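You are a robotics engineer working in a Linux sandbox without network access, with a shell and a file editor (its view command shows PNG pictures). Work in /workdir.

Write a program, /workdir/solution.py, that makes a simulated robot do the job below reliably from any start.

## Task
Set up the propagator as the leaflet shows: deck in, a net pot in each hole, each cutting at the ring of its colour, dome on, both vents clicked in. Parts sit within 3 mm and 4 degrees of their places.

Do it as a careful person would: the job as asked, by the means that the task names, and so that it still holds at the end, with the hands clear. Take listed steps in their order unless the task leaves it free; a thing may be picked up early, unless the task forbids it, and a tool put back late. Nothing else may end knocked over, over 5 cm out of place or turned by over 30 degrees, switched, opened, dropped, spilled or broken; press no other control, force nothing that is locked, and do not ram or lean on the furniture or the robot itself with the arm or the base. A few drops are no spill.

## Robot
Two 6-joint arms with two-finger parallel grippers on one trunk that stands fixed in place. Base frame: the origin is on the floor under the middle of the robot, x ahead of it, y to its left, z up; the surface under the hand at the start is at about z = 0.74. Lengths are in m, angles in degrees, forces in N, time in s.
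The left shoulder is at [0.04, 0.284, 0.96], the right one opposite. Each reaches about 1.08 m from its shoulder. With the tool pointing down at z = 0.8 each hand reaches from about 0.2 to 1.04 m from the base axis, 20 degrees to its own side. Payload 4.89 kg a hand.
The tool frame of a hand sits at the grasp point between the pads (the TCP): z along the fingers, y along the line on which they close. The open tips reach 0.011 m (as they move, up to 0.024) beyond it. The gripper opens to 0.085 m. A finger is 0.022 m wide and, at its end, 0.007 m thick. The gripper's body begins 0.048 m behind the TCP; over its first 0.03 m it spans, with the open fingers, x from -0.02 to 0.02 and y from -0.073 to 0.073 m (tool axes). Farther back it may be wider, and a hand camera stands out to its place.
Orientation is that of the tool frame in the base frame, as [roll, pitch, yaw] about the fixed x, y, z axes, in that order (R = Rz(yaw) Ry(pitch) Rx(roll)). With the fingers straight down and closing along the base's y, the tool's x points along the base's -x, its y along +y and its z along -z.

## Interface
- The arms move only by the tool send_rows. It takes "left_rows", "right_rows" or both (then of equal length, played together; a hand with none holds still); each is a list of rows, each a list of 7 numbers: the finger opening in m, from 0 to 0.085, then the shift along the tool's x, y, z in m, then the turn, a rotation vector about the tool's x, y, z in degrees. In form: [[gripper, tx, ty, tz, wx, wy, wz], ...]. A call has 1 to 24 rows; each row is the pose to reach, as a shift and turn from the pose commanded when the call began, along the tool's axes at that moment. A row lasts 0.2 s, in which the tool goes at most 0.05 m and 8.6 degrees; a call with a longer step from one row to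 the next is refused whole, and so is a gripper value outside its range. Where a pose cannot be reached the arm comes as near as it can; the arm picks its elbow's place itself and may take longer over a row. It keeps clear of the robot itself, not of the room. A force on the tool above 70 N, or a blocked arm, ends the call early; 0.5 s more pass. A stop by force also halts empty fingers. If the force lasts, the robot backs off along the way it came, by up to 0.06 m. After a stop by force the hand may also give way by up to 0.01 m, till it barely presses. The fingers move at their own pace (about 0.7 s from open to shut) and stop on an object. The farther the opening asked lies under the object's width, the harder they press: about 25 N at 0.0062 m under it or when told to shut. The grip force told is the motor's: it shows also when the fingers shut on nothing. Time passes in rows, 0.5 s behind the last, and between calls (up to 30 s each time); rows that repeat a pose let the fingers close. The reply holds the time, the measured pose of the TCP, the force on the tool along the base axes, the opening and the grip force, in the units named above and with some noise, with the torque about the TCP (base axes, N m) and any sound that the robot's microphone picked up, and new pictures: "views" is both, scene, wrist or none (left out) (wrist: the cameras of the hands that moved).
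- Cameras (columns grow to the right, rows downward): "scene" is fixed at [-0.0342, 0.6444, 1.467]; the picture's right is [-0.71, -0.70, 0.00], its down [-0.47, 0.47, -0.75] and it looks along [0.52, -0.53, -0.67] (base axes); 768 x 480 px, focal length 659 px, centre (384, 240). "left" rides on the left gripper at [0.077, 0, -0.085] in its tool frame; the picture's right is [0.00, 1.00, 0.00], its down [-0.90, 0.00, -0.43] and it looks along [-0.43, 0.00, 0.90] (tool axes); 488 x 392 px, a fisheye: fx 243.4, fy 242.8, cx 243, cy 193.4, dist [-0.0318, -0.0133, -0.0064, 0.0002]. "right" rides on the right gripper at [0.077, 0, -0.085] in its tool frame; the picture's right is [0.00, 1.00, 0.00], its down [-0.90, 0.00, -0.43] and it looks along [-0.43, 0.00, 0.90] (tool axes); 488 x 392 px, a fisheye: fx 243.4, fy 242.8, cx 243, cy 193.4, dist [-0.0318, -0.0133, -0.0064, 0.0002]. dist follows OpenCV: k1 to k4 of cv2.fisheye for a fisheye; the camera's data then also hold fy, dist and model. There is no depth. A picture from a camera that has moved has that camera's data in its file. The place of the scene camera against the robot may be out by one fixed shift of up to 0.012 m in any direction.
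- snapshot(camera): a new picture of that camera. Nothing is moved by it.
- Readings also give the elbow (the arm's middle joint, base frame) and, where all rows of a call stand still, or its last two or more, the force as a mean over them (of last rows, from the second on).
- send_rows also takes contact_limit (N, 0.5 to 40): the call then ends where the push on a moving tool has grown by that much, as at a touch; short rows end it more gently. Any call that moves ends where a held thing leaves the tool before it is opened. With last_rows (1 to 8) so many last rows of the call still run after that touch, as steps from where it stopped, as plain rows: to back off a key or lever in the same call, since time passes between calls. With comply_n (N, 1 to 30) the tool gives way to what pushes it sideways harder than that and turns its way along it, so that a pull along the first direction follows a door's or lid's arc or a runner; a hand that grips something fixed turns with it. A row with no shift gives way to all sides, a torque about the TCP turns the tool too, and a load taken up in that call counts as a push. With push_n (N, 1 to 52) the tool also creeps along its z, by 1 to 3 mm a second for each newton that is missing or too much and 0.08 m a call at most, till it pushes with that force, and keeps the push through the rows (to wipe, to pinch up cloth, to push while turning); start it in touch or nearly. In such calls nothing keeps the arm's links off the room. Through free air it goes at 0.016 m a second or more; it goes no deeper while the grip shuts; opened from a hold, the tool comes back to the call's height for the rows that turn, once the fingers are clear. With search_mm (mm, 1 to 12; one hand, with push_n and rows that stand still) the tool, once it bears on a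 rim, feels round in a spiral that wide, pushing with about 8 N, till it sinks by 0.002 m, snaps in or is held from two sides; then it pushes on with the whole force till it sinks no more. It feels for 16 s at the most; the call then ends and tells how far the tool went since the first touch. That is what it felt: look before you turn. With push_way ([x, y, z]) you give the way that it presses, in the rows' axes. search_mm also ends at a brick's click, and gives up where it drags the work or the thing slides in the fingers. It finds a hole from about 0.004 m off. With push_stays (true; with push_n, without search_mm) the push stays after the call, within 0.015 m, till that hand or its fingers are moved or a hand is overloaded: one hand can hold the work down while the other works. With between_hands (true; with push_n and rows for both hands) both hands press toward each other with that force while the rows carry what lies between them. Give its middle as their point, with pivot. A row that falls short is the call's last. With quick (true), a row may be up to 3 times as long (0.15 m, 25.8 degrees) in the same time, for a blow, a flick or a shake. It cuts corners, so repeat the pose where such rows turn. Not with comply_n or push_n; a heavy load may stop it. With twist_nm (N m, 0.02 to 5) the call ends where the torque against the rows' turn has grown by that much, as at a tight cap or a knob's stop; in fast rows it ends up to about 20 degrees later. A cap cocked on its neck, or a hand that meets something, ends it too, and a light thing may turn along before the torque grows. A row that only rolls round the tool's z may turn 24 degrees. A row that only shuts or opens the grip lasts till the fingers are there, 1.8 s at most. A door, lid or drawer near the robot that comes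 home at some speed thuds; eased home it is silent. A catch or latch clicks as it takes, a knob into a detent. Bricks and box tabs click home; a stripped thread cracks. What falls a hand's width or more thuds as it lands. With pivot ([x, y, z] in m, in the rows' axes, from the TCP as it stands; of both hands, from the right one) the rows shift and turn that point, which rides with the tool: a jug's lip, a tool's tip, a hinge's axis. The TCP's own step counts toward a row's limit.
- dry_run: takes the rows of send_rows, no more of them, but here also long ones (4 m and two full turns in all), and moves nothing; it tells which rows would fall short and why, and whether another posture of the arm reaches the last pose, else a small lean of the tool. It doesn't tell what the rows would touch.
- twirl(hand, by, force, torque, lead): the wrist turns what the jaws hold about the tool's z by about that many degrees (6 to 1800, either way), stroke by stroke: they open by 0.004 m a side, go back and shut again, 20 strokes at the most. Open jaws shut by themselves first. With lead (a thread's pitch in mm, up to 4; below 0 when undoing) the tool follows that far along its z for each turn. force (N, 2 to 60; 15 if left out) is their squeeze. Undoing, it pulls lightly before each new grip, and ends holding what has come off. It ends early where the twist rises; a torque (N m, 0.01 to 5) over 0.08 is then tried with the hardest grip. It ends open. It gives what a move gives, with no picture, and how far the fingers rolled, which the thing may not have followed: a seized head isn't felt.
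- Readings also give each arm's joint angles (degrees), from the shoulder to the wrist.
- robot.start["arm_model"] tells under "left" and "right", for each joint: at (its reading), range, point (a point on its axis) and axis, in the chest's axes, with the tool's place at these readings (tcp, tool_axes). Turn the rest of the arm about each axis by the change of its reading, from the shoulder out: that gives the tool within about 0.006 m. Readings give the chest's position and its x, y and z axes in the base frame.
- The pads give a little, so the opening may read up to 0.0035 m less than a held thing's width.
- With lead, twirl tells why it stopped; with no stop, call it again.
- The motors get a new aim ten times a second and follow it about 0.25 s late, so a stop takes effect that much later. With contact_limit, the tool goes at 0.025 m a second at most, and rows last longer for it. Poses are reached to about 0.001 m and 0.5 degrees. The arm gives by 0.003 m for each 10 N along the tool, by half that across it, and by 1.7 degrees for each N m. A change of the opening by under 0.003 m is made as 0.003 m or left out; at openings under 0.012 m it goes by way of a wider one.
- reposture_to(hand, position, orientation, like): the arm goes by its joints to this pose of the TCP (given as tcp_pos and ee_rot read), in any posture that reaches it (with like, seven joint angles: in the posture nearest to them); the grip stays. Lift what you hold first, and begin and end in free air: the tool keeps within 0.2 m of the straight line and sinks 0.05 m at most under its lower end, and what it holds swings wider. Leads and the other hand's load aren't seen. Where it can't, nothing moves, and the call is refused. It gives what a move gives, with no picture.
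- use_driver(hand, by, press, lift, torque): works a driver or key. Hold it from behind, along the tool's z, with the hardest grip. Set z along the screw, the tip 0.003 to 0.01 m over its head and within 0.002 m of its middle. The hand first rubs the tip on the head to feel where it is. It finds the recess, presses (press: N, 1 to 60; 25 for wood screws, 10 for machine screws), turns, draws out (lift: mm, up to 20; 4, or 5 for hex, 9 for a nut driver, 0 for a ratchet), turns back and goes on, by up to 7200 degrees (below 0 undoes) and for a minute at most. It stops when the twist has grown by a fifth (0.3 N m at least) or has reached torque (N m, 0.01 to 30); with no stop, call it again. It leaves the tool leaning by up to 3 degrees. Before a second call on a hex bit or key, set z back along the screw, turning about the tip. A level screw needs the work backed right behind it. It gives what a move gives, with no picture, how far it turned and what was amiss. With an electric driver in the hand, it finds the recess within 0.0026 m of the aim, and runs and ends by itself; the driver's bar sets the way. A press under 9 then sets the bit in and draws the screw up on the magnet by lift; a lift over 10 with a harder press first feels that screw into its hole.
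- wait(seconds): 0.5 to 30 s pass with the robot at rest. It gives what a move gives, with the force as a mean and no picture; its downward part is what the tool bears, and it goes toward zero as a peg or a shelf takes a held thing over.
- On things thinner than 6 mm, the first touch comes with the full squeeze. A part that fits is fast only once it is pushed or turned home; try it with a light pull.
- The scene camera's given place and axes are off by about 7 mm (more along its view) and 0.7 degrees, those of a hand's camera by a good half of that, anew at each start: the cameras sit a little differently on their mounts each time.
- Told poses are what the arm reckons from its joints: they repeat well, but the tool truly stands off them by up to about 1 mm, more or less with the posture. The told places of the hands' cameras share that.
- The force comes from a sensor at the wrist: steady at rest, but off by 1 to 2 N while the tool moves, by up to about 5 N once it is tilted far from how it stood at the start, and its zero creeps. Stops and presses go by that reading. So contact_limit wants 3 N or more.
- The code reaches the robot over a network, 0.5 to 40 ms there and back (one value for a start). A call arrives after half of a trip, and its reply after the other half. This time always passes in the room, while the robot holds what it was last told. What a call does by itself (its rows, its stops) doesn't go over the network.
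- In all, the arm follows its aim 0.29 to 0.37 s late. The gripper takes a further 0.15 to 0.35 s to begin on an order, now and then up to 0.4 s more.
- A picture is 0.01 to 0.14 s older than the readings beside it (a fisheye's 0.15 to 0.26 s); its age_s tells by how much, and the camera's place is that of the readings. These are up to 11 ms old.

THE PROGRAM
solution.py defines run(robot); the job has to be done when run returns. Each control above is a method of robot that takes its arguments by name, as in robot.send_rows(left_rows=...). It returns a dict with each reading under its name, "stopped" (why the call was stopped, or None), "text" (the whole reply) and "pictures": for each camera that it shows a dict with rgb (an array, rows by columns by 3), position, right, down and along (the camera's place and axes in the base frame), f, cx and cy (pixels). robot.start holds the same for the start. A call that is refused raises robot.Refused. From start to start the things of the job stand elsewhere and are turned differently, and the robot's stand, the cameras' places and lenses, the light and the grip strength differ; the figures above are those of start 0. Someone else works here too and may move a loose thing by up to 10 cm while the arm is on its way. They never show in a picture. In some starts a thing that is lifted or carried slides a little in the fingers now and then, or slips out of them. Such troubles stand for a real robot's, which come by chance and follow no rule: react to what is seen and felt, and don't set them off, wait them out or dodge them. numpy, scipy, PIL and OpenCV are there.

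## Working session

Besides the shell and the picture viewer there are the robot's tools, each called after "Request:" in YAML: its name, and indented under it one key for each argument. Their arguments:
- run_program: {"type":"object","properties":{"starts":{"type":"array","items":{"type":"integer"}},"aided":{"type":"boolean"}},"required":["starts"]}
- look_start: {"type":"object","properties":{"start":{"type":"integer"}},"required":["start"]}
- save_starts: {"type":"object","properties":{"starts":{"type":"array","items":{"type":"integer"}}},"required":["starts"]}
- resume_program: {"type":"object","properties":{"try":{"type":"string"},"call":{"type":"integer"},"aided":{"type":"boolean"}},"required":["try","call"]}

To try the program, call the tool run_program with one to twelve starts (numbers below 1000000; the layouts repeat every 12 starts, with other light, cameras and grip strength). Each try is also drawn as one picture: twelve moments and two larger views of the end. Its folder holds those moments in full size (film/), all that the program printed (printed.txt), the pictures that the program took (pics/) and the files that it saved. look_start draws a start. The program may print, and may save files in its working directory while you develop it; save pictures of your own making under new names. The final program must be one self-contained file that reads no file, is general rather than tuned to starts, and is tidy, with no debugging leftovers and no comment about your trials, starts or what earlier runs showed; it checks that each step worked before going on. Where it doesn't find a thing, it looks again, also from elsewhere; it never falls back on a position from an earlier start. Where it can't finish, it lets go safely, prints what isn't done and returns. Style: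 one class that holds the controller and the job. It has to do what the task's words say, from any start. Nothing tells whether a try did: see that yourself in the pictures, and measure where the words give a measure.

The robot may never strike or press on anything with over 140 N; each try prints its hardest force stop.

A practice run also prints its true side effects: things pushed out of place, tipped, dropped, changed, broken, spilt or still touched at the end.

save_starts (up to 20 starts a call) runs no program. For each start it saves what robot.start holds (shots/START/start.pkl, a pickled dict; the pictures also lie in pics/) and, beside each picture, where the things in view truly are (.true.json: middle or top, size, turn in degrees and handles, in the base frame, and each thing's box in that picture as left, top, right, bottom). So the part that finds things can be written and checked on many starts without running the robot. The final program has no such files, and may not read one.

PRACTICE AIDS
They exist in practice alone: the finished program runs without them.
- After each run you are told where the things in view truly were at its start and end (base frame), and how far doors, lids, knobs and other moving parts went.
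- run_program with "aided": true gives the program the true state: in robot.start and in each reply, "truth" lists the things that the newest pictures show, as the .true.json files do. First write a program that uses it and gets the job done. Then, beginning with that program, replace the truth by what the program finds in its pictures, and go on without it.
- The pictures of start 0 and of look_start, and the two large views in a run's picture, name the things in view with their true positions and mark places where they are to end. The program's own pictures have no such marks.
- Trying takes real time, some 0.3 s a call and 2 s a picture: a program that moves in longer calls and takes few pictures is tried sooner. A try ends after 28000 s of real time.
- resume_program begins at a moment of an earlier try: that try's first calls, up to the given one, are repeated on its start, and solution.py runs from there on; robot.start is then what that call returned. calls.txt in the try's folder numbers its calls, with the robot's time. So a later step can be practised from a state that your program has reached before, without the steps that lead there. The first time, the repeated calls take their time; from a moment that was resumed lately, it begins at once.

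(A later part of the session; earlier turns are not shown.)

```bash
cd /workdir; ls; ls dev runs; wc -l dev/*.py; cat dev/p3_job.py
```

```text
__pycache__
dev
lst.py
pics
runs
shots
solution.py
start0
dev:
build.sh
c1.py
c2.py
data.py
e1.py
e2.py
e3.py
e4.py
e5.py
e6.py
g1.py
harness.py
leaf.py
lm.py
mont.py
off.py
off0.pkl
off0b.pkl
p1_geom.py
p2a_parts.py
p2b_sight.py
p3_arm.py
p3_job.py
t1.py
t10.py
t11.py
t12.py
t2.py
t3.py
t4.py
t5.py
t6.py
t7.py
t8.py
t9.py
vis.py
xlib.py

runs:
002_start6
003_start0
004_start0
005_start0
006_start0
007_start0
008_start0
009_start0
010_start12
010_start13
010_start14
010_start15
010_start16
010_start17
010_start18
010_start19
010_start20
010_start21
010_start22
010_start23
011_start4
    10 dev/c1.py
    21 dev/c2.py
    17 dev/data.py
    23 dev/e1.py
    21 dev/e2.py
    29 dev/e3.py
    30 dev/e4.py
    23 dev/e5.py
    35 dev/e6.py
    19 dev/g1.py
    75 dev/harness.py
    35 dev/leaf.py
     8 dev/lm.py
    14 dev/mont.py
    24 dev/off.py
    74 dev/p1_geom.py
   164 dev/p2a_parts.py
   250 dev/p2b_sight.py
    75 dev/p3_arm.py
   642 dev/p3_job.py
    30 dev/t1.py
    33 dev/t10.py
    12 dev/t11.py
    16 dev/t12.py
    46 dev/t2.py
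    18 dev/t3.py
    20 dev/t4.py
    11 dev/t5.py
    32 dev/t6.py
    11 dev/t7.py
    43 dev/t8.py
    23 dev/t9.py
   106 dev/vis.py
    59 dev/xlib.py
  2049 total


# ---------------------------------------------------------------- the robot

OPEN = 0.085
TRIES = 7                                  # for each step
BEAM = (0.19, 0.83)                        # the hands keep out of the robot's own beam: ahead of it or above it
SIDES = {"left": 1, "right": -1}


class Trouble(Exception):
    """A step went wrong; it may be tried again."""


class Propagator:
    """The controller and the job."""

    def __init__(self, robot):
        self.robot, self.reading = robot, robot.start
        self.hand = None                   # the working hand; the other one waits aside
        self.opening = {hand: OPEN for hand in SIDES}
        self.offset, self.tint = {}, {}    # of each camera
        self.board = 0.745                 # the height of the board, until it is measured
        self.centre = None                 # where the base was first seen
        self.big = {}                      # base, deck and dome
        self.loose = []                    # small parts that are not in their places
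        self.seated = {}                   # the others by kind and hole, in the frame of deck or dome
        self.surveys = {}                  # the views of each side, while they are up to date
        self.held = None                   # the part in the hand, in the tool's frame
        self.taken = None                  # that part where it was picked up
        self.blocked = []                  # tool poses that could not be reached

    # ------------------------------------------------------------ moving

    def pose(self):
        return (np.array(self.reading[self.hand + "_tcp_pos"], float),
                Rotation.from_euler("xyz", self.reading[self.hand + "_ee_rot"], degrees=True).as_matrix())

    def width(self):
        return self.reading[self.hand + "_gripper_width"]

    def links(self, joints):
        """Points on the joints' axes, those axes, and the tool's pose, at these joint angles."""
        model = self.robot.start["arm_model"][self.hand]
        R, shift = np.eye(3), np.array(self.reading["chest position"], float)
        points, axes = [], []
        for angle, zero, point, axis in zip(joints, model["at"], model["point"], model["axis"]):
            points.append(R @ point + shift)
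            axes.append(R @ axis)
            R = R @ about(np.radians(angle - zero) * np.array(axis))
            shift = points[-1] - R @ point
        return np.array(points), np.array(axes), R @ model["tcp"] + shift, R @ np.array(model["tool_axes"]).T

    def reaches(self, p, R):
        """Whether the arm gets to a tool pose well inside its joints' ranges, with its wrist above the parts."""
        model = self.robot.start["arm_model"][self.hand]
        joints, (low, high) = np.array(model["at"], float), np.array(model["range"], float).T
        yaw, tilt, roll = angles(R @ DOWN)
        for share in (0.25, 0.5, 0.75) + (1.0,) * 12:
            points, axes, at, facing = self.links(joints)
            goal = turn(yaw * share, tilt * share, roll) @ DOWN
            error = np.r_[p - at, 0.3 * cv2.Rodrigues(goal @ facing.T)[0].ravel()]
            if share == 1.0 and np.linalg.norm(error) < 0.001:
                inside = (low == high) | ((joints > low + 10) & (joints < high - 10))
                return inside.all() and 35 < joints[5] < 145 and points[3:6, 2].min() > self.board + 0.19
            J = np.hstack([np.cross(axes, at - points), 0.3 * axes]).T
            step = np.degrees(J.T @ np.linalg.solve(J @ J.T + 1e-4 * np.eye(6), error))
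            joints += step * min(1.0, 45 / (np.abs(step).max() + 1e-9))
        return False

    def send(self, rows, **options):
        self.reading = self.robot.send_rows(**{self.hand + "_rows": np.asarray(rows, float).tolist()}, **options)
        return self.reading["stopped"]

    def move(self, p, R=None, step=0.04, **options):
        """Goes straight to a pose, never turning the wrist through its end; tells why it stopped, if it did."""
        R = self.pose()[1] if R is None else R
        while True:
            here, facing = self.pose()
            first, last = angles(facing @ DOWN), angles(R @ DOWN)
            count = int(max(np.linalg.norm(p - here) / step, np.linalg.norm(last - first) / 7.5)) + 1
            shares = np.arange(1, count + 1) / count
            turns = [facing.T @ turn(*(first + (last - first) * share)) @ DOWN for share in shares]
            rows = np.c_[np.full(count, self.opening[self.hand]), np.outer(shares, (p - here) @ facing),
                         Rotation.from_matrix(turns).as_rotvec(degrees=True)]
            if count <= 24:
                return self.send(rows, **options)
            stopped = self.send(rows[:20], **options)
            if stopped or np.linalg.norm(self.pose()[0] - here - (p - here) * shares[19]) > 0.02:
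                return stopped or "a pose is out of reach"

    def go(self, p, R=None, **options):
        """A move that has to arrive."""
        stopped = self.move(p, R, **options)
        if stopped or np.linalg.norm(self.pose()[0] - p) > 0.008:
            raise Trouble(stopped or "a pose is out of reach")

    def lower(self, p, R, slack=0.002):
        """Comes down to a pose, slowly at the end; tells whether it got there before it touched anything."""
        if self.pose()[0][2] < p[2] + 0.025 or not self.move(p + 0.016 * UP, R, contact_limit=4):
            self.move(p, R, step=0.002, contact_limit=4)
        return self.pose()[0][2] < p[2] + slack

    def grip(self, opening):
        self.opening[self.hand] = opening
        self.send([[opening, 0, 0, 0, 0, 0, 0]])

    def things(self, but=None):
        """Every part whose place is known."""
        holders = {"pot": "deck", "cutting": "deck", "vent": "dome"}
        seated = [outer(part, self.big[holders[kind]].p, self.big[holders[kind]].R)
                  for (kind, _), part in self.seated.items() if kind != "pot"]
        return [part for part in [*self.big.values(), *self.loose, *seated] if part is not but]

    def headroom(self, p, R):
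        """The height of the TCP at which the hand and its load pass over everything on the way to a pose."""
        here, facing = self.pose()
        body = hand_corners(self.opening[self.hand]).reshape(-1, 3)
        body = np.vstack([body, skin(self.held)]) if self.held else body
        first, last = angles(facing @ DOWN), angles(R @ DOWN)
        body = np.vstack([body @ (turn(*(first + (last - first) * share)) @ DOWN).T for share in (0, 0.5, 1)])
        points, way = np.vstack([skin(*self.things()), np.r_[here[:2], self.board]]), (p - here)[:2]
        share = np.clip((points - here)[:, :2] @ way / (way @ way + 1e-9), 0, 1)
        beside = np.linalg.norm((points - here)[:, :2] - np.outer(share, way), axis=1)
        order = np.argsort(beside)
        tops = np.interp(np.hypot(body[:, 0], body[:, 1]) + 0.025, beside[order], np.maximum.accumulate(points[order, 2]))
        least = 0.065 if self.held and self.hand in self.surveys else 0.11 if self.held else 0.125
        return float((np.maximum(tops, self.board + least) - body[:, 2]).max() + 0.015)

    def travel(self, p, R):
        """Goes up and across to above a pose, or to it if it is high enough."""
        (here, facing), height = self.pose(), self.headroom(p, R)
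        if here[2] < height - 0.004:
            self.go(np.r_[here[:2], height], facing)
        self.go(np.r_[p[:2], max(p[2], height)], R)

    def park(self):
        self.opening[self.hand] = OPEN
        self.travel(np.array([0.45, 0.5 * SIDES[self.hand], self.board + 0.33]), tool(0))

    def use(self, hand):
        if hand != self.hand:
            self.hand = "left" if hand == "right" else "right"
            self.park()
            self.hand = hand

    def use_for(self, p):
        """Takes the hand of that side, unless the working one is near enough; calibrates its camera once."""
        if (p[1] - self.centre[1]) * SIDES[self.hand] < -0.13:
            self.use("left" if self.hand == "right" else "right")
        if self.hand not in self.offset:
            self.calibrate()

    # ------------------------------------------------------------ looking

    def picture(self):
        """A view from where the hand is, once it is at rest."""
        self.send([[self.opening[self.hand], 0, 0, 0, 0, 0, 0]], views="wrist")
        view, (p, R) = new_view(self.reading["pictures"][self.hand]), self.pose()
        mount(view, self.offset.get(self.hand, np.zeros(6)))
        for box in hand_corners(self.width())[:16]:
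            hide(view, box @ R.T + p)
        if self.hand not in self.tint:
            self.tint[self.hand] = board_tint(view, patch(*np.array(
                [(0.42, -0.4, 0), (0.66, -0.4, 0), (0.66, 0.4, 0), (0.42, 0.4, 0)]) + self.board * UP, count=50))
        balance(view, self.tint[self.hand])
        return view

    def look(self, target, distance, yaw=0.0, tilt=15.0):
        """A view of a point, in a list; the list is empty where the arm can't get to take one."""
        start, R0 = self.robot.start, Rotation.from_euler("xyz", self.robot.start[self.hand + "_ee_rot"], degrees=True)
        camera = start["pictures"][self.hand]
        aim = R0.inv().apply(np.array(camera["position"]) + distance * np.array(camera["along"])
                             - start[self.hand + "_tcp_pos"])
        for share in (1.0, 0.7, 0.4, 0.0):
            R = tool(yaw * share, tilt * share)
            if self.reaches(target - R @ aim, R):
                self.opening[self.hand] = self.opening[self.hand] if self.held else OPEN
                self.travel(target - R @ aim, R)
                return [self.picture()]
        return []

    def overview(self, x=0.56, y=0.15):
        return self.look(np.array([x, y * SIDES[self.hand], self.board]), 0.43, 0, 15)

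    def spot(self, views, kind, near=None):
        """The best place of a big part in these views, on the board or in the base; or None."""
        area = ((0.25, -0.7), (0.9, 0.7)) if near is None else (near[:2] - 0.2, near[:2] + 0.2)
        guesses = [guess for rise in ((0.0,) if kind == "base" else (0.0, DECK_SEAT))
                   for guess in search(views, kind, area, self.board + rise, 0.5)[:3]] if views else []
        if kind == "dome":                 # the base is as green as the handle, but lower
            guesses = [guess for guess in guesses if guess.p[2] > self.board or apart(guess.p, self.big["base"].p) > 0.1]
        fits = [fit(views, guess, (0.02, 0.02, 0.01 if len(views) > 1 else 0.003), (1, 1, 10) if kind != "deck" else 5,
                    reaches=(12, 10, 7, 5, 3, 2, 2)) for guess in guesses]
        return max(fits, key=lambda part: part.share * part.score, default=None)

    def locate(self, kind):
        """Measures a big part from two sides, where it was last seen or wherever it now is."""
        side, found = SIDES[self.hand], self.big.get(kind)
        for place in (None, (0.56, 0.15), (0.5, 0.38), (0.66, -0.05), (0.42, 0.1)):
            if place:
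                found = self.spot(self.overview(*place), kind)
            for _ in range(2):
                if found:
                    target = placed(found, SHAPES[kind].middle * UP)
                    distance = 0.2 if kind == "dome" else 0.25
                    views = self.look(target, distance, 0, 10) + self.look(target, distance, -80 * side, 15)
                    found = self.spot(views, kind, target)
                    if found and found.share > 0.6 and len(views) > 1 and apart(found.p, target) < 0.04:
                        return self.note(found)
        raise Trouble(f"the {kind} is not to be seen")

    def note(self, part):
        """Keeps a big part's new place. What is in the base has moved with it."""
        old, group = self.big.get(part.kind), [kind for kind in self.big if self.in_base(kind)]
        if part.kind != "deck" and old and old.R[:, 0] @ part.R[:, 0] < 0:
            part.R = part.R @ turn(180)
        if part.kind in group and apart(old.p, part.p) > 0.004 and abs(old.p[2] - part.p[2]) < 0.006:
            self.big.update({kind: outer(inner(self.big[kind], old.p, old.R), part.p, part.R) for kind in group})
        self.big[part.kind] = part
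        return part

    def in_base(self, kind):
        """Whether a big part was last seen in its place."""
        if kind not in self.big or "base" not in self.big:
            return False
        part = inner(self.big[kind], self.big["base"].p, self.big["base"].R)
        seat = {"base": 0.0, "deck": DECK_SEAT, "dome": DOME_SEAT}[kind]
        return (apart(part.p, [0, 0]) < 0.0035 and abs(part.p[2] - seat) < 0.003
                and abs(wrap(angles(part.R)[0], 180)) < 3 and lean(self.big[kind].R) < 3)

    def calibrate(self):
        """Finds how the camera sits on the hand, and the board's height, from the deck's rings seen from five sides."""
        for place in ((0.56, 0.15), (0.5, 0.35), (0.64, 0.0), (0.45, -0.1)):
            deck = self.spot(self.overview(*place), "deck")
            if deck:
                side, offset = SIDES[self.hand], np.zeros(6)
                views = [view for yaw, tilt, distance in ((80, 25, 0.26), (40, -15, 0.28), (0, 15, 0.3), (-40, 30, 0.26),
                                                          (-100, 0, 0.26))
                         for view in self.look(deck.p, distance, yaw * side, tilt)]
                deck = fit(views, deck, 0.02, (2, 2, 10), reaches=(9, 8, 6, 4, 3, 2, 2), offset=offset) if views else deck
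                if len(views) > 3 and deck.share > 0.8:
                    self.offset[self.hand] = offset
                    if deck.p[2] < self.board + DECK_SEAT / 2 or self.in_base("deck"):
                        self.board = deck.p[2] - DECK_SEAT * self.in_base("deck")
< truncated lines 352-464 >
...in(wrap(tipped - own), wrap(-tipped - own), key=abs))
        return place - R @ held.p, R

    def free_places(self):
        """Bare places on the board on the working hand's side, the roomiest first."""
        grid = np.array([[*self.centre[:2] + [x, y * SIDES[self.hand]], self.board]
                         for x in np.arange(-0.18, 0.05, 0.025) for y in np.arange(0.1, 0.38, 0.025)])
        disc = stack((0.008, 0), (0.018, 0), (0.028, 0), (0.038, 0))
        bare = shown(self.surveys[self.hand], "board", grid[:, None] + disc, 2).mean(1)
        room = np.linalg.norm(grid[:, None, :2] - skin(*self.things())[::3, :2], axis=2).min(1)
        merit = np.minimum(room, 0.12) - 0.5 * (1 - bare)
        return [grid[index] for index in np.argsort(-merit)[:14] if room[index] > 0.04]

    def way_down(self, held, places, tipped):
        """A tool pose that sets a held part down at one of these places, upright or tipped; or None."""
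        points, rated = skin(*self.things()), []
        for rank, place in enumerate(places):
            for yaw in range(-120, 121, 30):
                p, R = self.holding(held, place, yaw, tipped)
                part = outer(held, p, R)
                p = p + place - np.r_[placed(part, SHAPES[held.kind].middle * UP)[:2], skin(part)[:, 2].min()]
                room = self.room(p, R, (GRIPS[held.kind].wide,), points) if lean(R @ DOWN) < 62 else -1
                rated.append((room - 1e-4 * rank - 1e-5 * abs(yaw) + 0.003 * part.R[0, 2], room, p, R))
        return next(((p, R) for _, room, p, R in sorted(rated, key=lambda way: -way[0])
                     if room > 0.005 and self.reaches(p, R)), None)

    def way_in(self, kind, index):
        """The yaw at which the held part goes into its hole, leaving room for the cuttings still to come."""
        openings, points, yaws = (GRIPS[kind].width + 0.008,), skin(*self.things()), range(-100, 101, 10)
        later = [other for other in range(len(HOLES)) if kind == "cutting" and other != index and (kind, other) not in self.seated]
        plain = inner(Record(kind=kind, p=np.zeros(3), R=np.eye(3)), *self.grasp(Record(kind=kind, p=np.zeros(3), R=np.eye(3)), 0, 0))
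        poses = [[self.holding(plain, self.seat(kind, other).p, yaw) for yaw in yaws] for other in later]
        rooms = [[self.room(*pose, openings, points) for pose in hole] for hole in poses]
        rated = []
        for yaw in yaws:
            p, R = self.holding(self.held, self.seat(kind, index).p, yaw)
            if self.reaches(p, R):
                room, leaves = self.room(p, R, openings, points), skin(outer(self.held, p, R))
                left = [max(min(before, gap((leaves - q) @ Q, hand_bars(openings[0]))) for before, (q, Q) in zip(*hole))
                        for hole in zip(rooms, poses)]
                rated.append((min([room, *left]) + 0.3 * room - 1e-5 * abs(yaw), yaw))
        if not rated:
            raise Trouble(f"the hole for the {kind} is out of reach")
        return max(rated)[1]

    # ------------------------------------------------------------ handling

    def pick(self, part, yaw, tilt):
        """Looks at a part once more from just above, takes it and lifts it."""
        grip, big = GRIPS[part.kind], part.kind in self.big
        p, R = self.grasp(part, yaw, tilt)
        self.travel(p, R)
        self.opening[self.hand] = grip.wide
        above = p + UP * (skin(part)[:, 2].max() + 0.012 - p[2] + tips(grip.wide))
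        self.go(np.r_[p[:2], min(above[2], self.pose()[0][2])], R, contact_limit=4)
        view = self.picture()
        seen = fit([view], part, (0.002, 0.002, 0.0005), (0.3, 0.3, 2) if lean(part.R) < 10 else (2, 2, 3))
        if seen.share < 0.5 or apart(seen.p, part.p) > 0.006:
            raise Trouble(f"the {part.kind} is not where it was")
        if big:
            yaw += wrap(angles(seen.R)[0] - angles(part.R)[0])
        p, R = self.grasp(seen, yaw, tilt)
        self.go(np.r_[p[:2], self.pose()[0][2]], R)
        if not self.lower(p, R):
            self.blocked.append((p, R))
            raise Trouble(f"the hand is stopped above the {part.kind}")
        self.grip(max(grip.width - 0.009, 0.0))
        if not -0.004 < self.width() - grip.width < 0.003:
            self.blocked.append((p, R))
            raise Trouble(f"the fingers did not close on the {part.kind}")
        self.held, self.taken = inner(seen, *self.pose()), seen
        self.held.p[1] -= placed(self.held, grip.z * UP)[1]            # the fingers have centred it
        self.loose = [other for other in self.loose if other is not part]
        self.big.pop(part.kind, None)
        self.go(self.pose()[0] + 0.03 * UP, step=0.008)

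    def check_hold(self):
        """Measures how the part now sits in the fingers; gives the view, with that part hidden."""
        view, (p, R), kind = self.picture(), self.pose(), self.held.kind
        part = fit([view], outer(self.held, p, R), (0.002, 0.0005, 0.003), (1, 4, 1), axes=R, reaches=(9, 7, 5, 3, 2, 2))
        if abs(self.width() - GRIPS[kind].width) > 0.004 or part.share < 0.35:
            raise Trouble(f"the {kind} is not in the hand as it was")
        self.held = inner(part, p, R)
        hide(view, placed(part, SHAPES[kind].pieces[0][1]) if kind == "dome" else skin(part), 2)
        return view

    def release(self):
        """Opens a little and rises straight off the part."""
        part, p = outer(self.held, *self.pose()), self.pose()[0]
        self.held = None
        self.grip(GRIPS[part.kind].width + (0.02 if part.kind in ("deck", "dome") else 0.009))
        self.go(p + UP * (skin(part)[:, 2].max() + 0.015 - p[2] + tips(0)), step=0.012)
        return part

    def set_down(self, p, R):
        self.travel(p, R)
        if not self.lower(p - 0.001 * UP, R, slack=0.005):
            raise Trouble(f"the {self.held.kind} is stopped above the board")
        return self.release()

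    def right(self, part):
        """Stands a fallen part up on a free place. Where that takes two moves, the first lays it down there."""
        places, ways = self.free_places(), self.grasps(part)
        for tipped in (0.0, 82.0):
            for way in ways[:8]:
                if self.way_down(inner(part, *self.grasp(part, *way)), places, tipped):
                    self.pick(part, *way)
                    self.travel(self.pose()[0], self.pose()[1])
                    self.check_hold()
                    down = self.way_down(self.held, places, tipped)
                    if not down:
                        raise Trouble(f"there is no room to set the {part.kind} down")
                    return self.inspect(self.set_down(*down))
        raise Trouble(f"the fallen {part.kind} can't be taken")

    def inspect(self, part):
        """Finds a part that was just set down."""
        target = placed(part, SHAPES[part.kind].middle * UP)
        views = [view for x, y in ((-0.08, 0), (0.03, 0.08), (0.03, -0.08)) for view in self.look(target + [x, y, 0], 0.25, 0, 20)]
        for guess in search(views, part.kind, (target[:2] - 0.06, target[:2] + 0.06), self.board, 0.42):
            found = identify(views, guess)
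            if found and self.is_loose(found, self.board, self.loose):
                self.loose.append(found)
                return
        raise Trouble(f"the {part.kind} is not where it was set down")

    def fetch(self, kind, colour=None):
        """Gets a loose part of that kind into the hand, upright."""
        looks = [(hand, wide) for wide in (False, True) for hand in sorted(SIDES, reverse=kind == "cutting")]
        for _ in range(len(looks) + 4):
            parts = [part for part in self.loose if part.kind == kind and part.colour == colour]
            if not looks:
                break
            if not parts or looks[0][0] not in self.surveys:
                hand, wide = looks.pop(0)
                self.use(hand)
                self.use_for(self.centre)
                self.survey(wide)
                continue
            part = min(parts, key=lambda part: (lean(part.R) > 20, apart(part.p, self.big["base"].p)))
            self.use_for(part.p)
            if self.hand not in self.surveys:
                self.survey()
            elif lean(part.R) > 20:
                self.right(part)
            else:
                ways = self.grasps(part)
                if not ways:
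                    raise Trouble(f"the {kind} can't be taken")
                return self.pick(part, *ways[0])
        raise Trouble(f"no loose {kind} is to be seen")

    def recover(self):
        """After trouble: puts back what is still in the hand, and forgets what may have changed."""
        if self.held and abs(self.width() - GRIPS[self.held.kind].width) < 0.004:
            R = self.taken.R @ self.held.R.T
            part = self.set_down(self.taken.p - R @ self.held.p, R)
            if part.kind in ("deck", "dome"):
                self.big[part.kind] = part
        elif self.held and self.held.kind in ("deck", "dome"):
            self.big[self.held.kind] = altered(self.taken, p=np.r_[self.pose()[0][:2], self.board])
        else:
            self.grip(min(self.width() + 0.006, OPEN))
        self.held, self.surveys = None, {}
        self.travel(*self.pose())

    # ------------------------------------------------------------ the job

    def begin(self):
        self.use("right")
        self.calibrate()
        self.centre = self.locate("base").p

    def put_in_base(self, kind):
        """The deck, with its lime rings to the left, or the dome."""
        if kind not in self.big:
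            self.locate(kind)
        self.use_for(self.big[kind].p)
        if kind == "dome" or not self.fresh:
            self.locate("base")
            self.locate(kind)
        if self.in_base(kind):
            return
        self.fresh = False
        part, base = self.big[kind], self.big["base"]
        heading = wrap(angles(base.R)[0] - 90, 180) + 90
        turns = [heading - angles(part.R)[0] + half for half in ((0,) if kind == "deck" else (0, 180))]
        ways = [(way, by) for way in self.grasps(part) for by in turns if self.reaches(base.p + 0.12 * UP, tool(way[0] + by))]
        if not ways:
            raise Trouble(f"the {kind} can't be taken")
        way, by = min(ways, key=lambda pair: abs(wrap(pair[0][0] + pair[1])) // 30 + abs(pair[0][0]) / 45)
        self.pick(part, *way)
        half = round(wrap(angles(part.R)[0] + by - angles(base.R)[0]) / 180) * 180
        seat = (DECK_SEAT if kind == "deck" else DOME_SEAT) * UP

        def goal():
            R = turn(angles(self.big["base"].R)[0] + half) @ self.held.R.T
            return self.big["base"].p + seat - R @ self.held.p, R

        p, R = goal()
        self.travel(p - [0.12 * (kind == "deck"), 0, 0], R)            # from beside, as the deck hides the base
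        if not self.follow("base", self.check_hold()):
            raise Trouble("the base is not where it was")
        p, R = goal()
        self.travel(p, R)
        if kind == "deck":
            self.check_hold()
            p, R = goal()
            self.go(np.r_[p[:2], self.pose()[0][2]], R)
        if not self.lower(p - 0.001 * UP, R, slack=0.004):
            raise Trouble(f"the {kind} does not go into the base")
        self.big[kind] = self.release()
        self.locate(kind)
        if not self.in_base(kind):
            raise Trouble(f"the {kind} does not sit in the base")

    def fill(self, kind, index):
        """Puts a pot or a cutting into a hole of the deck, or clicks a vent into the dome."""
        holder = "dome" if kind == "vent" else "deck"
        self.fetch(kind, HOLES[index][0] if kind == "cutting" else None)
        yaw = self.way_in(kind, index)
        self.travel(*self.holding(self.held, self.seat(kind, index).p, yaw))
        if not self.follow(holder, self.check_hold()):
            self.locate(holder)
            yaw = self.way_in(kind, index)
            self.travel(*self.holding(self.held, self.seat(kind, index).p, yaw))
            self.follow(holder, self.check_hold())
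        seat = self.seat(kind, index)
        p, R = self.holding(self.held, seat.p, yaw)
        surface = seat.p[2] + SUNK[kind] + 0.003 * (kind == "cutting")
        p[2] = max(p[2], surface + 0.001 + tips(GRIPS[kind].width) * abs(R[2, 2]) + 0.011 * abs(R[2, 0]))
        self.go(np.r_[p[:2], self.pose()[0][2]], R)
        if kind == "vent":
            self.click(p, R)
        elif not self.lower(p, R, slack=0.004):
            raise Trouble(f"the {kind} does not go into its hole")
        part = altered(self.release(), p=seat.p)
        view = self.picture()
        if not (self.follow(holder, view) and self.sits(kind, index, [view])):
            views = self.look(seat.p, 0.22, 0, 20) + self.look(seat.p, 0.22, -70 * SIDES[self.hand], 10)
            if not (views and self.follow(holder, views[0]) and self.sits(kind, index, views)):
                raise Trouble(f"the {kind} does not sit in its hole")
        self.seated[kind, index] = inner(part, self.big[holder].p, self.big[holder].R)

    def click(self, p, R):
        """Brings the held vent into its hole and pushes until it is heard to click."""
        rest = [[self.opening[self.hand], 0, 0, 0, 0, 0, 0]] * 2
        if not self.lower(p + 0.001 * UP, R, slack=0.003):
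            self.send(rest, push_n=16, search_mm=5)
        for force in (16, 22, 28):
            if self.reading.get("heard"):
                return
            self.move(self.pose()[0] - 0.012 * UP, R, step=0.001, contact_limit=force)
        if not self.reading.get("heard"):
            raise Trouble("the vent does not click")

    def run(self):
        steps = [("the first look", self.begin), ("the deck", partial(self.put_in_base, "deck"))]
        steps += [(f"net pot {index + 1}", partial(self.fill, "pot", index)) for index in range(len(HOLES))]
        steps += [(f"{colour} cutting {index % 2 + 1}", partial(self.fill, "cutting", index))
                  for index, (colour, _) in enumerate(HOLES)]
        steps += [("the dome", partial(self.put_in_base, "dome"))]
        steps += [(f"vent {index + 1}", partial(self.fill, "vent", index)) for index in range(len(VENT_HOLES))]
        self.fresh = True
        while steps and self.attempt(*steps[0]):
            steps.pop(0)
        self.attempt("clearing the hand", self.park)
        print("Not done: " + ", ".join(name for name, _ in steps) if steps else "The propagator is set up.")

    def attempt(self, name, step):
        for _ in range(TRIES):
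            try:
                step()
                return True
            except (Trouble, self.robot.Refused) as trouble:
                print(f"{name}: {trouble}")
            try:
                self.recover()
            except (Trouble, self.robot.Refused) as trouble:
                print(f"{name}, backing off: {trouble}")
        return False


def run(robot):
    Propagator(robot).run()
```

```bash
cd /workdir; cat dev/p1_geom.py dev/p2a_parts.py
```

```text
"""Sets up a propagator: deck, net pots, cuttings, dome and vents, in the leaflet's order.

The hand cameras are calibrated on the deck's rings. Parts are found by colour, and their poses
by fitting their outlines. Every grasp is checked against a model of the hand and of the things
round it, and every step is checked by sight or feel and tried again if it did not work.
Lengths are in m and angles in degrees. A part's frame has its origin in the middle of its
foot, z up and x along its long side.
"""
from functools import partial
from types import SimpleNamespace as Record

import cv2
import numpy as np
from scipy.spatial.transform import Rotation

UP = np.array([0.0, 0.0, 1.0])
DOWN = np.diag([-1.0, 1.0, -1.0])


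# ---------------------------------------------------------------- geometry

def turn(yaw, tilt=0.0, roll=0.0):
    return Rotation.from_euler("ZYX", [yaw, tilt, roll], degrees=True).as_matrix()


def angles(R):
    """The yaw, tilt and roll of turn()."""
    return np.degrees([np.arctan2(R[1, 0], R[0, 0]), -np.arcsin(np.clip(R[2, 0], -1, 1)),
                       np.arctan2(R[2, 1], R[2, 2])])


def tool(yaw, tilt=0.0):
    """Tool axes with level jaws. A positive tilt raises the camera's side of the hand."""
    return turn(yaw, tilt) @ DOWN


def about(vector):
    """The rotation by a rotation vector in radians."""
    return cv2.Rodrigues(np.asarray(vector, float))[0]


def wrap(angle, period=360.0):
    return (angle + period / 2) % period - period / 2


def unit(v):
    return v / (np.linalg.norm(v, axis=-1, keepdims=True) + 1e-12)


def lean(R):
    """How far a part's axis is from upright."""
    return float(np.degrees(np.arccos(np.clip(R[2, 2], -1, 1))))


def apart(a, b):
    """The distance of two places, seen from above."""
    return float(np.hypot(*(np.asarray(a)[:2] - np.asarray(b)[:2])))


def ramp(value, none, full):
    return np.clip((value - none) / (full - none), 0.0, 1.0)


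def circle(radius, z, x=0.0, y=0.0, count=32):
    a = np.arange(count) * 2 * np.pi / count
    return np.stack([x + radius * np.cos(a), y + radius * np.sin(a), np.full(count, z)], 1)


def oblong(half_x, half_y, z, corner):
    """A rectangle with rounded corners."""
    a = np.radians(np.repeat([0, 90, 180, 270], 4) + np.tile([0, 30, 60, 90], 4))
    sx, sy = np.repeat([1, -1, -1, 1], 4), np.repeat([1, 1, -1, -1], 4)
    return np.stack([sx * (half_x - corner) + corner * np.cos(a),
                     sy * (half_y - corner) + corner * np.sin(a), np.full(16, z)], 1)


def stack(*levels):
    """Circles, given by radius and height, round the z axis."""
    return np.vstack([circle(radius, z) for radius, z in levels])


def dense(loop, spacing=0.004):
    """Evenly spaced points along a closed line."""
    loop = np.vstack([loop, loop[:1]])
    run = np.r_[0, np.cumsum(np.linalg.norm(np.diff(loop, axis=0), axis=1))]
    stops = np.linspace(0, run[-1], max(int(run[-1] / spacing), 8), endpoint=False)
    return np.stack([np.interp(stops, run, column) for column in loop.T], 1)


def patch(a, b, c, d, count=5):
    """Points that cover a four-cornered face."""
    u, v = np.indices((count, count)).reshape(2, -1, 1) / (count - 1)
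    return (1 - u) * ((1 - v) * a + v * b) + u * ((1 - v) * d + v * c)


def placed(part, points):
    """Points of a part's frame, in the base frame."""
    return points @ part.R.T + part.p


def altered(part, **changes):
    return Record(**{**vars(part), **changes})


def outer(part, p, R):
    """A part that is given in the frame (p, R), in the base frame."""
    return altered(part, p=R @ part.p + p, R=R @ part.R)


def inner(part, p, R):
    """A part in the frame (p, R)."""
    return altered(part, p=(part.p - p) @ R, R=R.T @ part.R)


def skin(*parts):
    return np.vstack([np.zeros((0, 3))] + [placed(part, SHAPES[part.kind].skin) for part in parts])


# ---------------------------------------------------------------- the parts

RINGS = {"lime": 0.06, "marbled": 0.0, "purple": -0.06}
HOLES = [(colour, np.array([x, y, 0.005])) for colour, x in RINGS.items() for y in (-0.033, 0.033)]
VENT_HOLES = [np.array([x, 0.0, 0.098]) for x in (-0.058, 0.058)]
SUNK = {"pot": 0.036, "cutting": 0.032, "vent": 0.007}    # a seated part's foot, under the top of its hole
DECK_SEAT, DOME_SEAT = 0.042, 0.047                       # over the base's foot
BOARD = 0.009                                             # the thickness of the board that the parts stand on
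BLADES = np.array([[(0, 0, 58), (5, 12, 75), (22, 2, 93), (5, -11, 76)],
                   [(2, 0, 69), (-4, 12, 85), (-23, -2, 102), (-4, -14, 84)],
                   [(0, 0, 70), (8, -2, 90), (3, 6, 103), (-5, -1, 91)]]) / 1000
LEAVES = np.vstack([patch(*blade) for blade in BLADES])
PLATE, FIN = oblong(0.098, 0.068, 0.005, 0.004), oblong(0.044, 0.003, 0.027, 0.001)
RIM, HANDLE = oblong(0.1021, 0.0721, 0.057, 0.0075), oblong(0.022, 0.007, 0.12, 0.002)

# pieces: convex bodies whose outlines are fitted, each with its colour
# marks: points that show a colour (weight > 0) or do not (weight < 0), all about one height
# skin: points that the hand keeps clear of
SHAPES = {
    "base": Record(
        pieces=[("green", np.vstack([RIM, RIM * [1, 1, 0]]))], middle=0.057, period=180,
        marks=[("green", dense(RIM * [0.92, 0.9, 1], 0.01), 1), ("green", dense(RIM * [1.2, 1.3, 1], 0.01), -1)],
        skin=np.vstack([dense(RIM), dense(oblong(0.1, 0.07, 0.057, 0.004)), dense(RIM * [1, 1, 0.5], 0.01)])),
    "deck": Record(
        pieces=[(colour, circle(0.0273, z, x, y)) for colour, (x, y, z) in HOLES], middle=0.005, period=360,
        marks=[(colour, circle(radius, z, x, y, 16), weight / 4) for colour, (x, y, z) in HOLES
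               for radius, weight in ((0.0245, 1), (0.0125, -0.5), (0.032, -0.5)) if colour != "marbled"],
        skin=np.vstack([dense(PLATE, 0.008), dense(FIN), dense(FIN * [1, 1, 0.5])])),
    "dome": Record(
        pieces=[("green", np.vstack([HANDLE, HANDLE - 0.022 * UP]))], middle=0.11, period=180,
        marks=[("green", dense(HANDLE * [0.8, 0.4, 1]), 1), ("green", dense(HANDLE * [1.6, 3, 1]), -1)],
        skin=np.vstack([dense(oblong(0.098 - 0.05 * z, 0.068 - 0.05 * z, z, 0.004), 0.008) for z in (0, 0.05, 0.098)]
                       + [dense(HANDLE), dense(HANDLE - 0.011 * UP)])),
    "pot": Record(
        pieces=[("black", stack((0.022, 0.034), (0.022, 0.0385))), ("black", stack((0.0147, 0), (0.019, 0.034)))],
        middle=0.023, period=1,
        marks=[("black", stack((0.005, 0.023), (0.013, 0.023)), 1), ("black", circle(0.032, 0.023), -0.6)],
        skin=stack((0.0143, 0), (0.0167, 0.018), (0.022, 0.036), (0.022, 0.039))),
    "cutting": Record(
        pieces=[("brown", stack((0.0122, 0), (0.0159, 0.0415))), ("soil", circle(0.0155, 0.0415))],
        middle=0.024, period=1,
        marks=[("brown", stack((0.004, 0.024), (0.009, 0.024)), 1), ("brown", circle(0.03, 0.024), -0.6)],
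        skin=np.vstack([stack((0.012, 0), (0.014, 0.021), (0.0156, 0.042)), LEAVES])),
    "vent": Record(
        pieces=[("orange", stack((0.0162, 0.0065), (0.0162, 0.016)))], middle=0.013, period=1,
        marks=[("orange", stack((0.008, 0.013), (0.013, 0.013)), 1), ("orange", circle(0.026, 0.013), -1)],
        skin=stack((0.00875, 0), (0.016, 0.007), (0.016, 0.019))),
}

# z: where the pads take a part; depth: how far the tips go past that; wide: the opening to come with
GRIPS = {
    "deck": Record(z=0.018, depth=0.008, width=0.006, wide=0.036),
    "dome": Record(z=0.11, depth=0.007, width=0.014, wide=0.044),
    "pot": Record(z=0.037, depth=0.008, width=0.044, wide=0.06),
    "cutting": Record(z=0.042, depth=0.0075, width=0.031, wide=0.046),
    "vent": Record(z=0.013, depth=0.003, width=0.032, wide=0.046),
}

# How well a pixel shows each colour, from its brightness and two hues. The board reads 1, 0, 0.
COLOURS = {
    "green": lambda light, red, yellow: ramp(red, -0.1, -0.2) * ramp(red + 0.4 * yellow, -0.05, -0.13),
    "lime": lambda light, red, yellow: ramp(red, 0.0, -0.07) * ramp(yellow + red, 0.02, 0.12),
    "marbled": lambda light, red, yellow: ramp(light, 0.6, 1.3),
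    "purple": lambda light, red, yellow: ramp(red - yellow, 0.2, 0.4),
    "leaf": lambda light, red, yellow: np.maximum(
        ramp(yellow - 2 * red, 0.08, 0.25) * ramp(red + 0.4 * yellow, -0.2, -0.13), ramp(red - yellow, 0.2, 0.4)),
    "black": lambda light, red, yellow: ramp(light, 0.68, 0.48) * ramp(np.hypot(red, yellow), 0.26, 0.17),
    "brown": lambda light, red, yellow: (ramp(light, 0.74, 0.6) * ramp(1.35 * red - yellow, 0.0, 0.07)
                                         * ramp(yellow, -0.03, 0.05)),
    "board": lambda light, red, yellow: ramp(light, 0.55, 0.7) * ramp(np.hypot(red, yellow), 0.15, 0.08),
    "soil": lambda light, red, yellow: COLOURS["brown"](light, red, yellow) * ramp(light, 0.1, 0.45),
    "orange": lambda light, red, yellow: (ramp(light + 1.3 * red, 0.85, 1.0) * ramp(yellow, -0.1, -0.03)
                                          * ramp(red - 0.5 * np.maximum(yellow, 0), 0.04, 0.1)),
}


# ---------------------------------------------------------------- the hand

def tips(opening):
    """How far the fingertips reach beyond the TCP."""
    return float(np.interp(opening, [0, 0.03, 0.044, 0.06, 0.085], [0.0243, 0.024, 0.0223, 0.0194, 0.0113]))


def hand_bars(opening):
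    """One half of the hand as rounded bars: two ends (y, z), a radius, and the span in x. The pad is first."""
    pad, end = opening / 2, tips(opening)
    joint, heel = (pad + 0.007, end - 0.0445), (pad + 0.025, end - 0.046)
    elbow = (np.interp(opening, [0, 0.032, 0.085], [0.055, 0.061, 0.067]),
             np.interp(opening, [0, 0.032, 0.085], [-0.064, -0.07, -0.085]))
    return np.array([[*a, *b, radius, low, high] for a, b, radius, low, high in (
        ((pad + 0.0035, end - 0.003), (pad + 0.0035, end - 0.034), 0.0035, -0.011, 0.011),
        ((pad + 0.009, end - 0.009), (pad + 0.009, end - 0.044), 0.0045, -0.011, 0.011),
        (joint, (0.014, -0.077), 0.006, -0.019, 0.019),
        (joint, heel, 0.006, -0.014, 0.014),
        (heel, elbow, 0.006, -0.014, 0.014),
        ((0, -0.054), (0.011, -0.054), 0.006, -0.02, 0.02),
        ((0.011, -0.054), (0.035, -0.078), 0.006, -0.02, 0.02),
        ((0, -0.082), (0.035, -0.082), 0.012, -0.032, 0.032),
        ((0, -0.097), (0.008, -0.097), 0.018, -0.056, 0.1),
        ((0, -0.125), (0, -0.25), 0.04, -0.04, 0.04))])


def gap(points, bars):
    """The least distance of points (in the tool's frame) from the hand; below zero inside it."""
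    if not len(points):
        return 1.0
    flat = np.stack([np.abs(points[:, 1]), points[:, 2]], 1)[:, None] - bars[:, :2]
    along = bars[:, 2:4] - bars[:, :2]
    share = np.clip((flat * along).sum(2) / (along ** 2).sum(1), 0, 1)
    across = np.linalg.norm(flat - share[..., None] * along, axis=2) - bars[:, 4]
    beside = np.maximum(bars[:, 5] - points[:, :1], points[:, :1] - bars[:, 6])
    outside = np.hypot(np.maximum(across, 0), np.maximum(beside, 0))
    return float((outside + np.minimum(np.maximum(across, beside), 0)).min())


def hand_corners(opening):
    """The corners of a box round each bar of the whole hand."""
    return np.array([[(x, side * (y + dy), z + dz) for x in bar[5:] for y, z in (bar[:2], bar[2:4])
                      for dy in (-bar[4], bar[4]) for dz in (-bar[4], bar[4])]
                     for bar in hand_bars(opening) for side in (-1, 1)])
```

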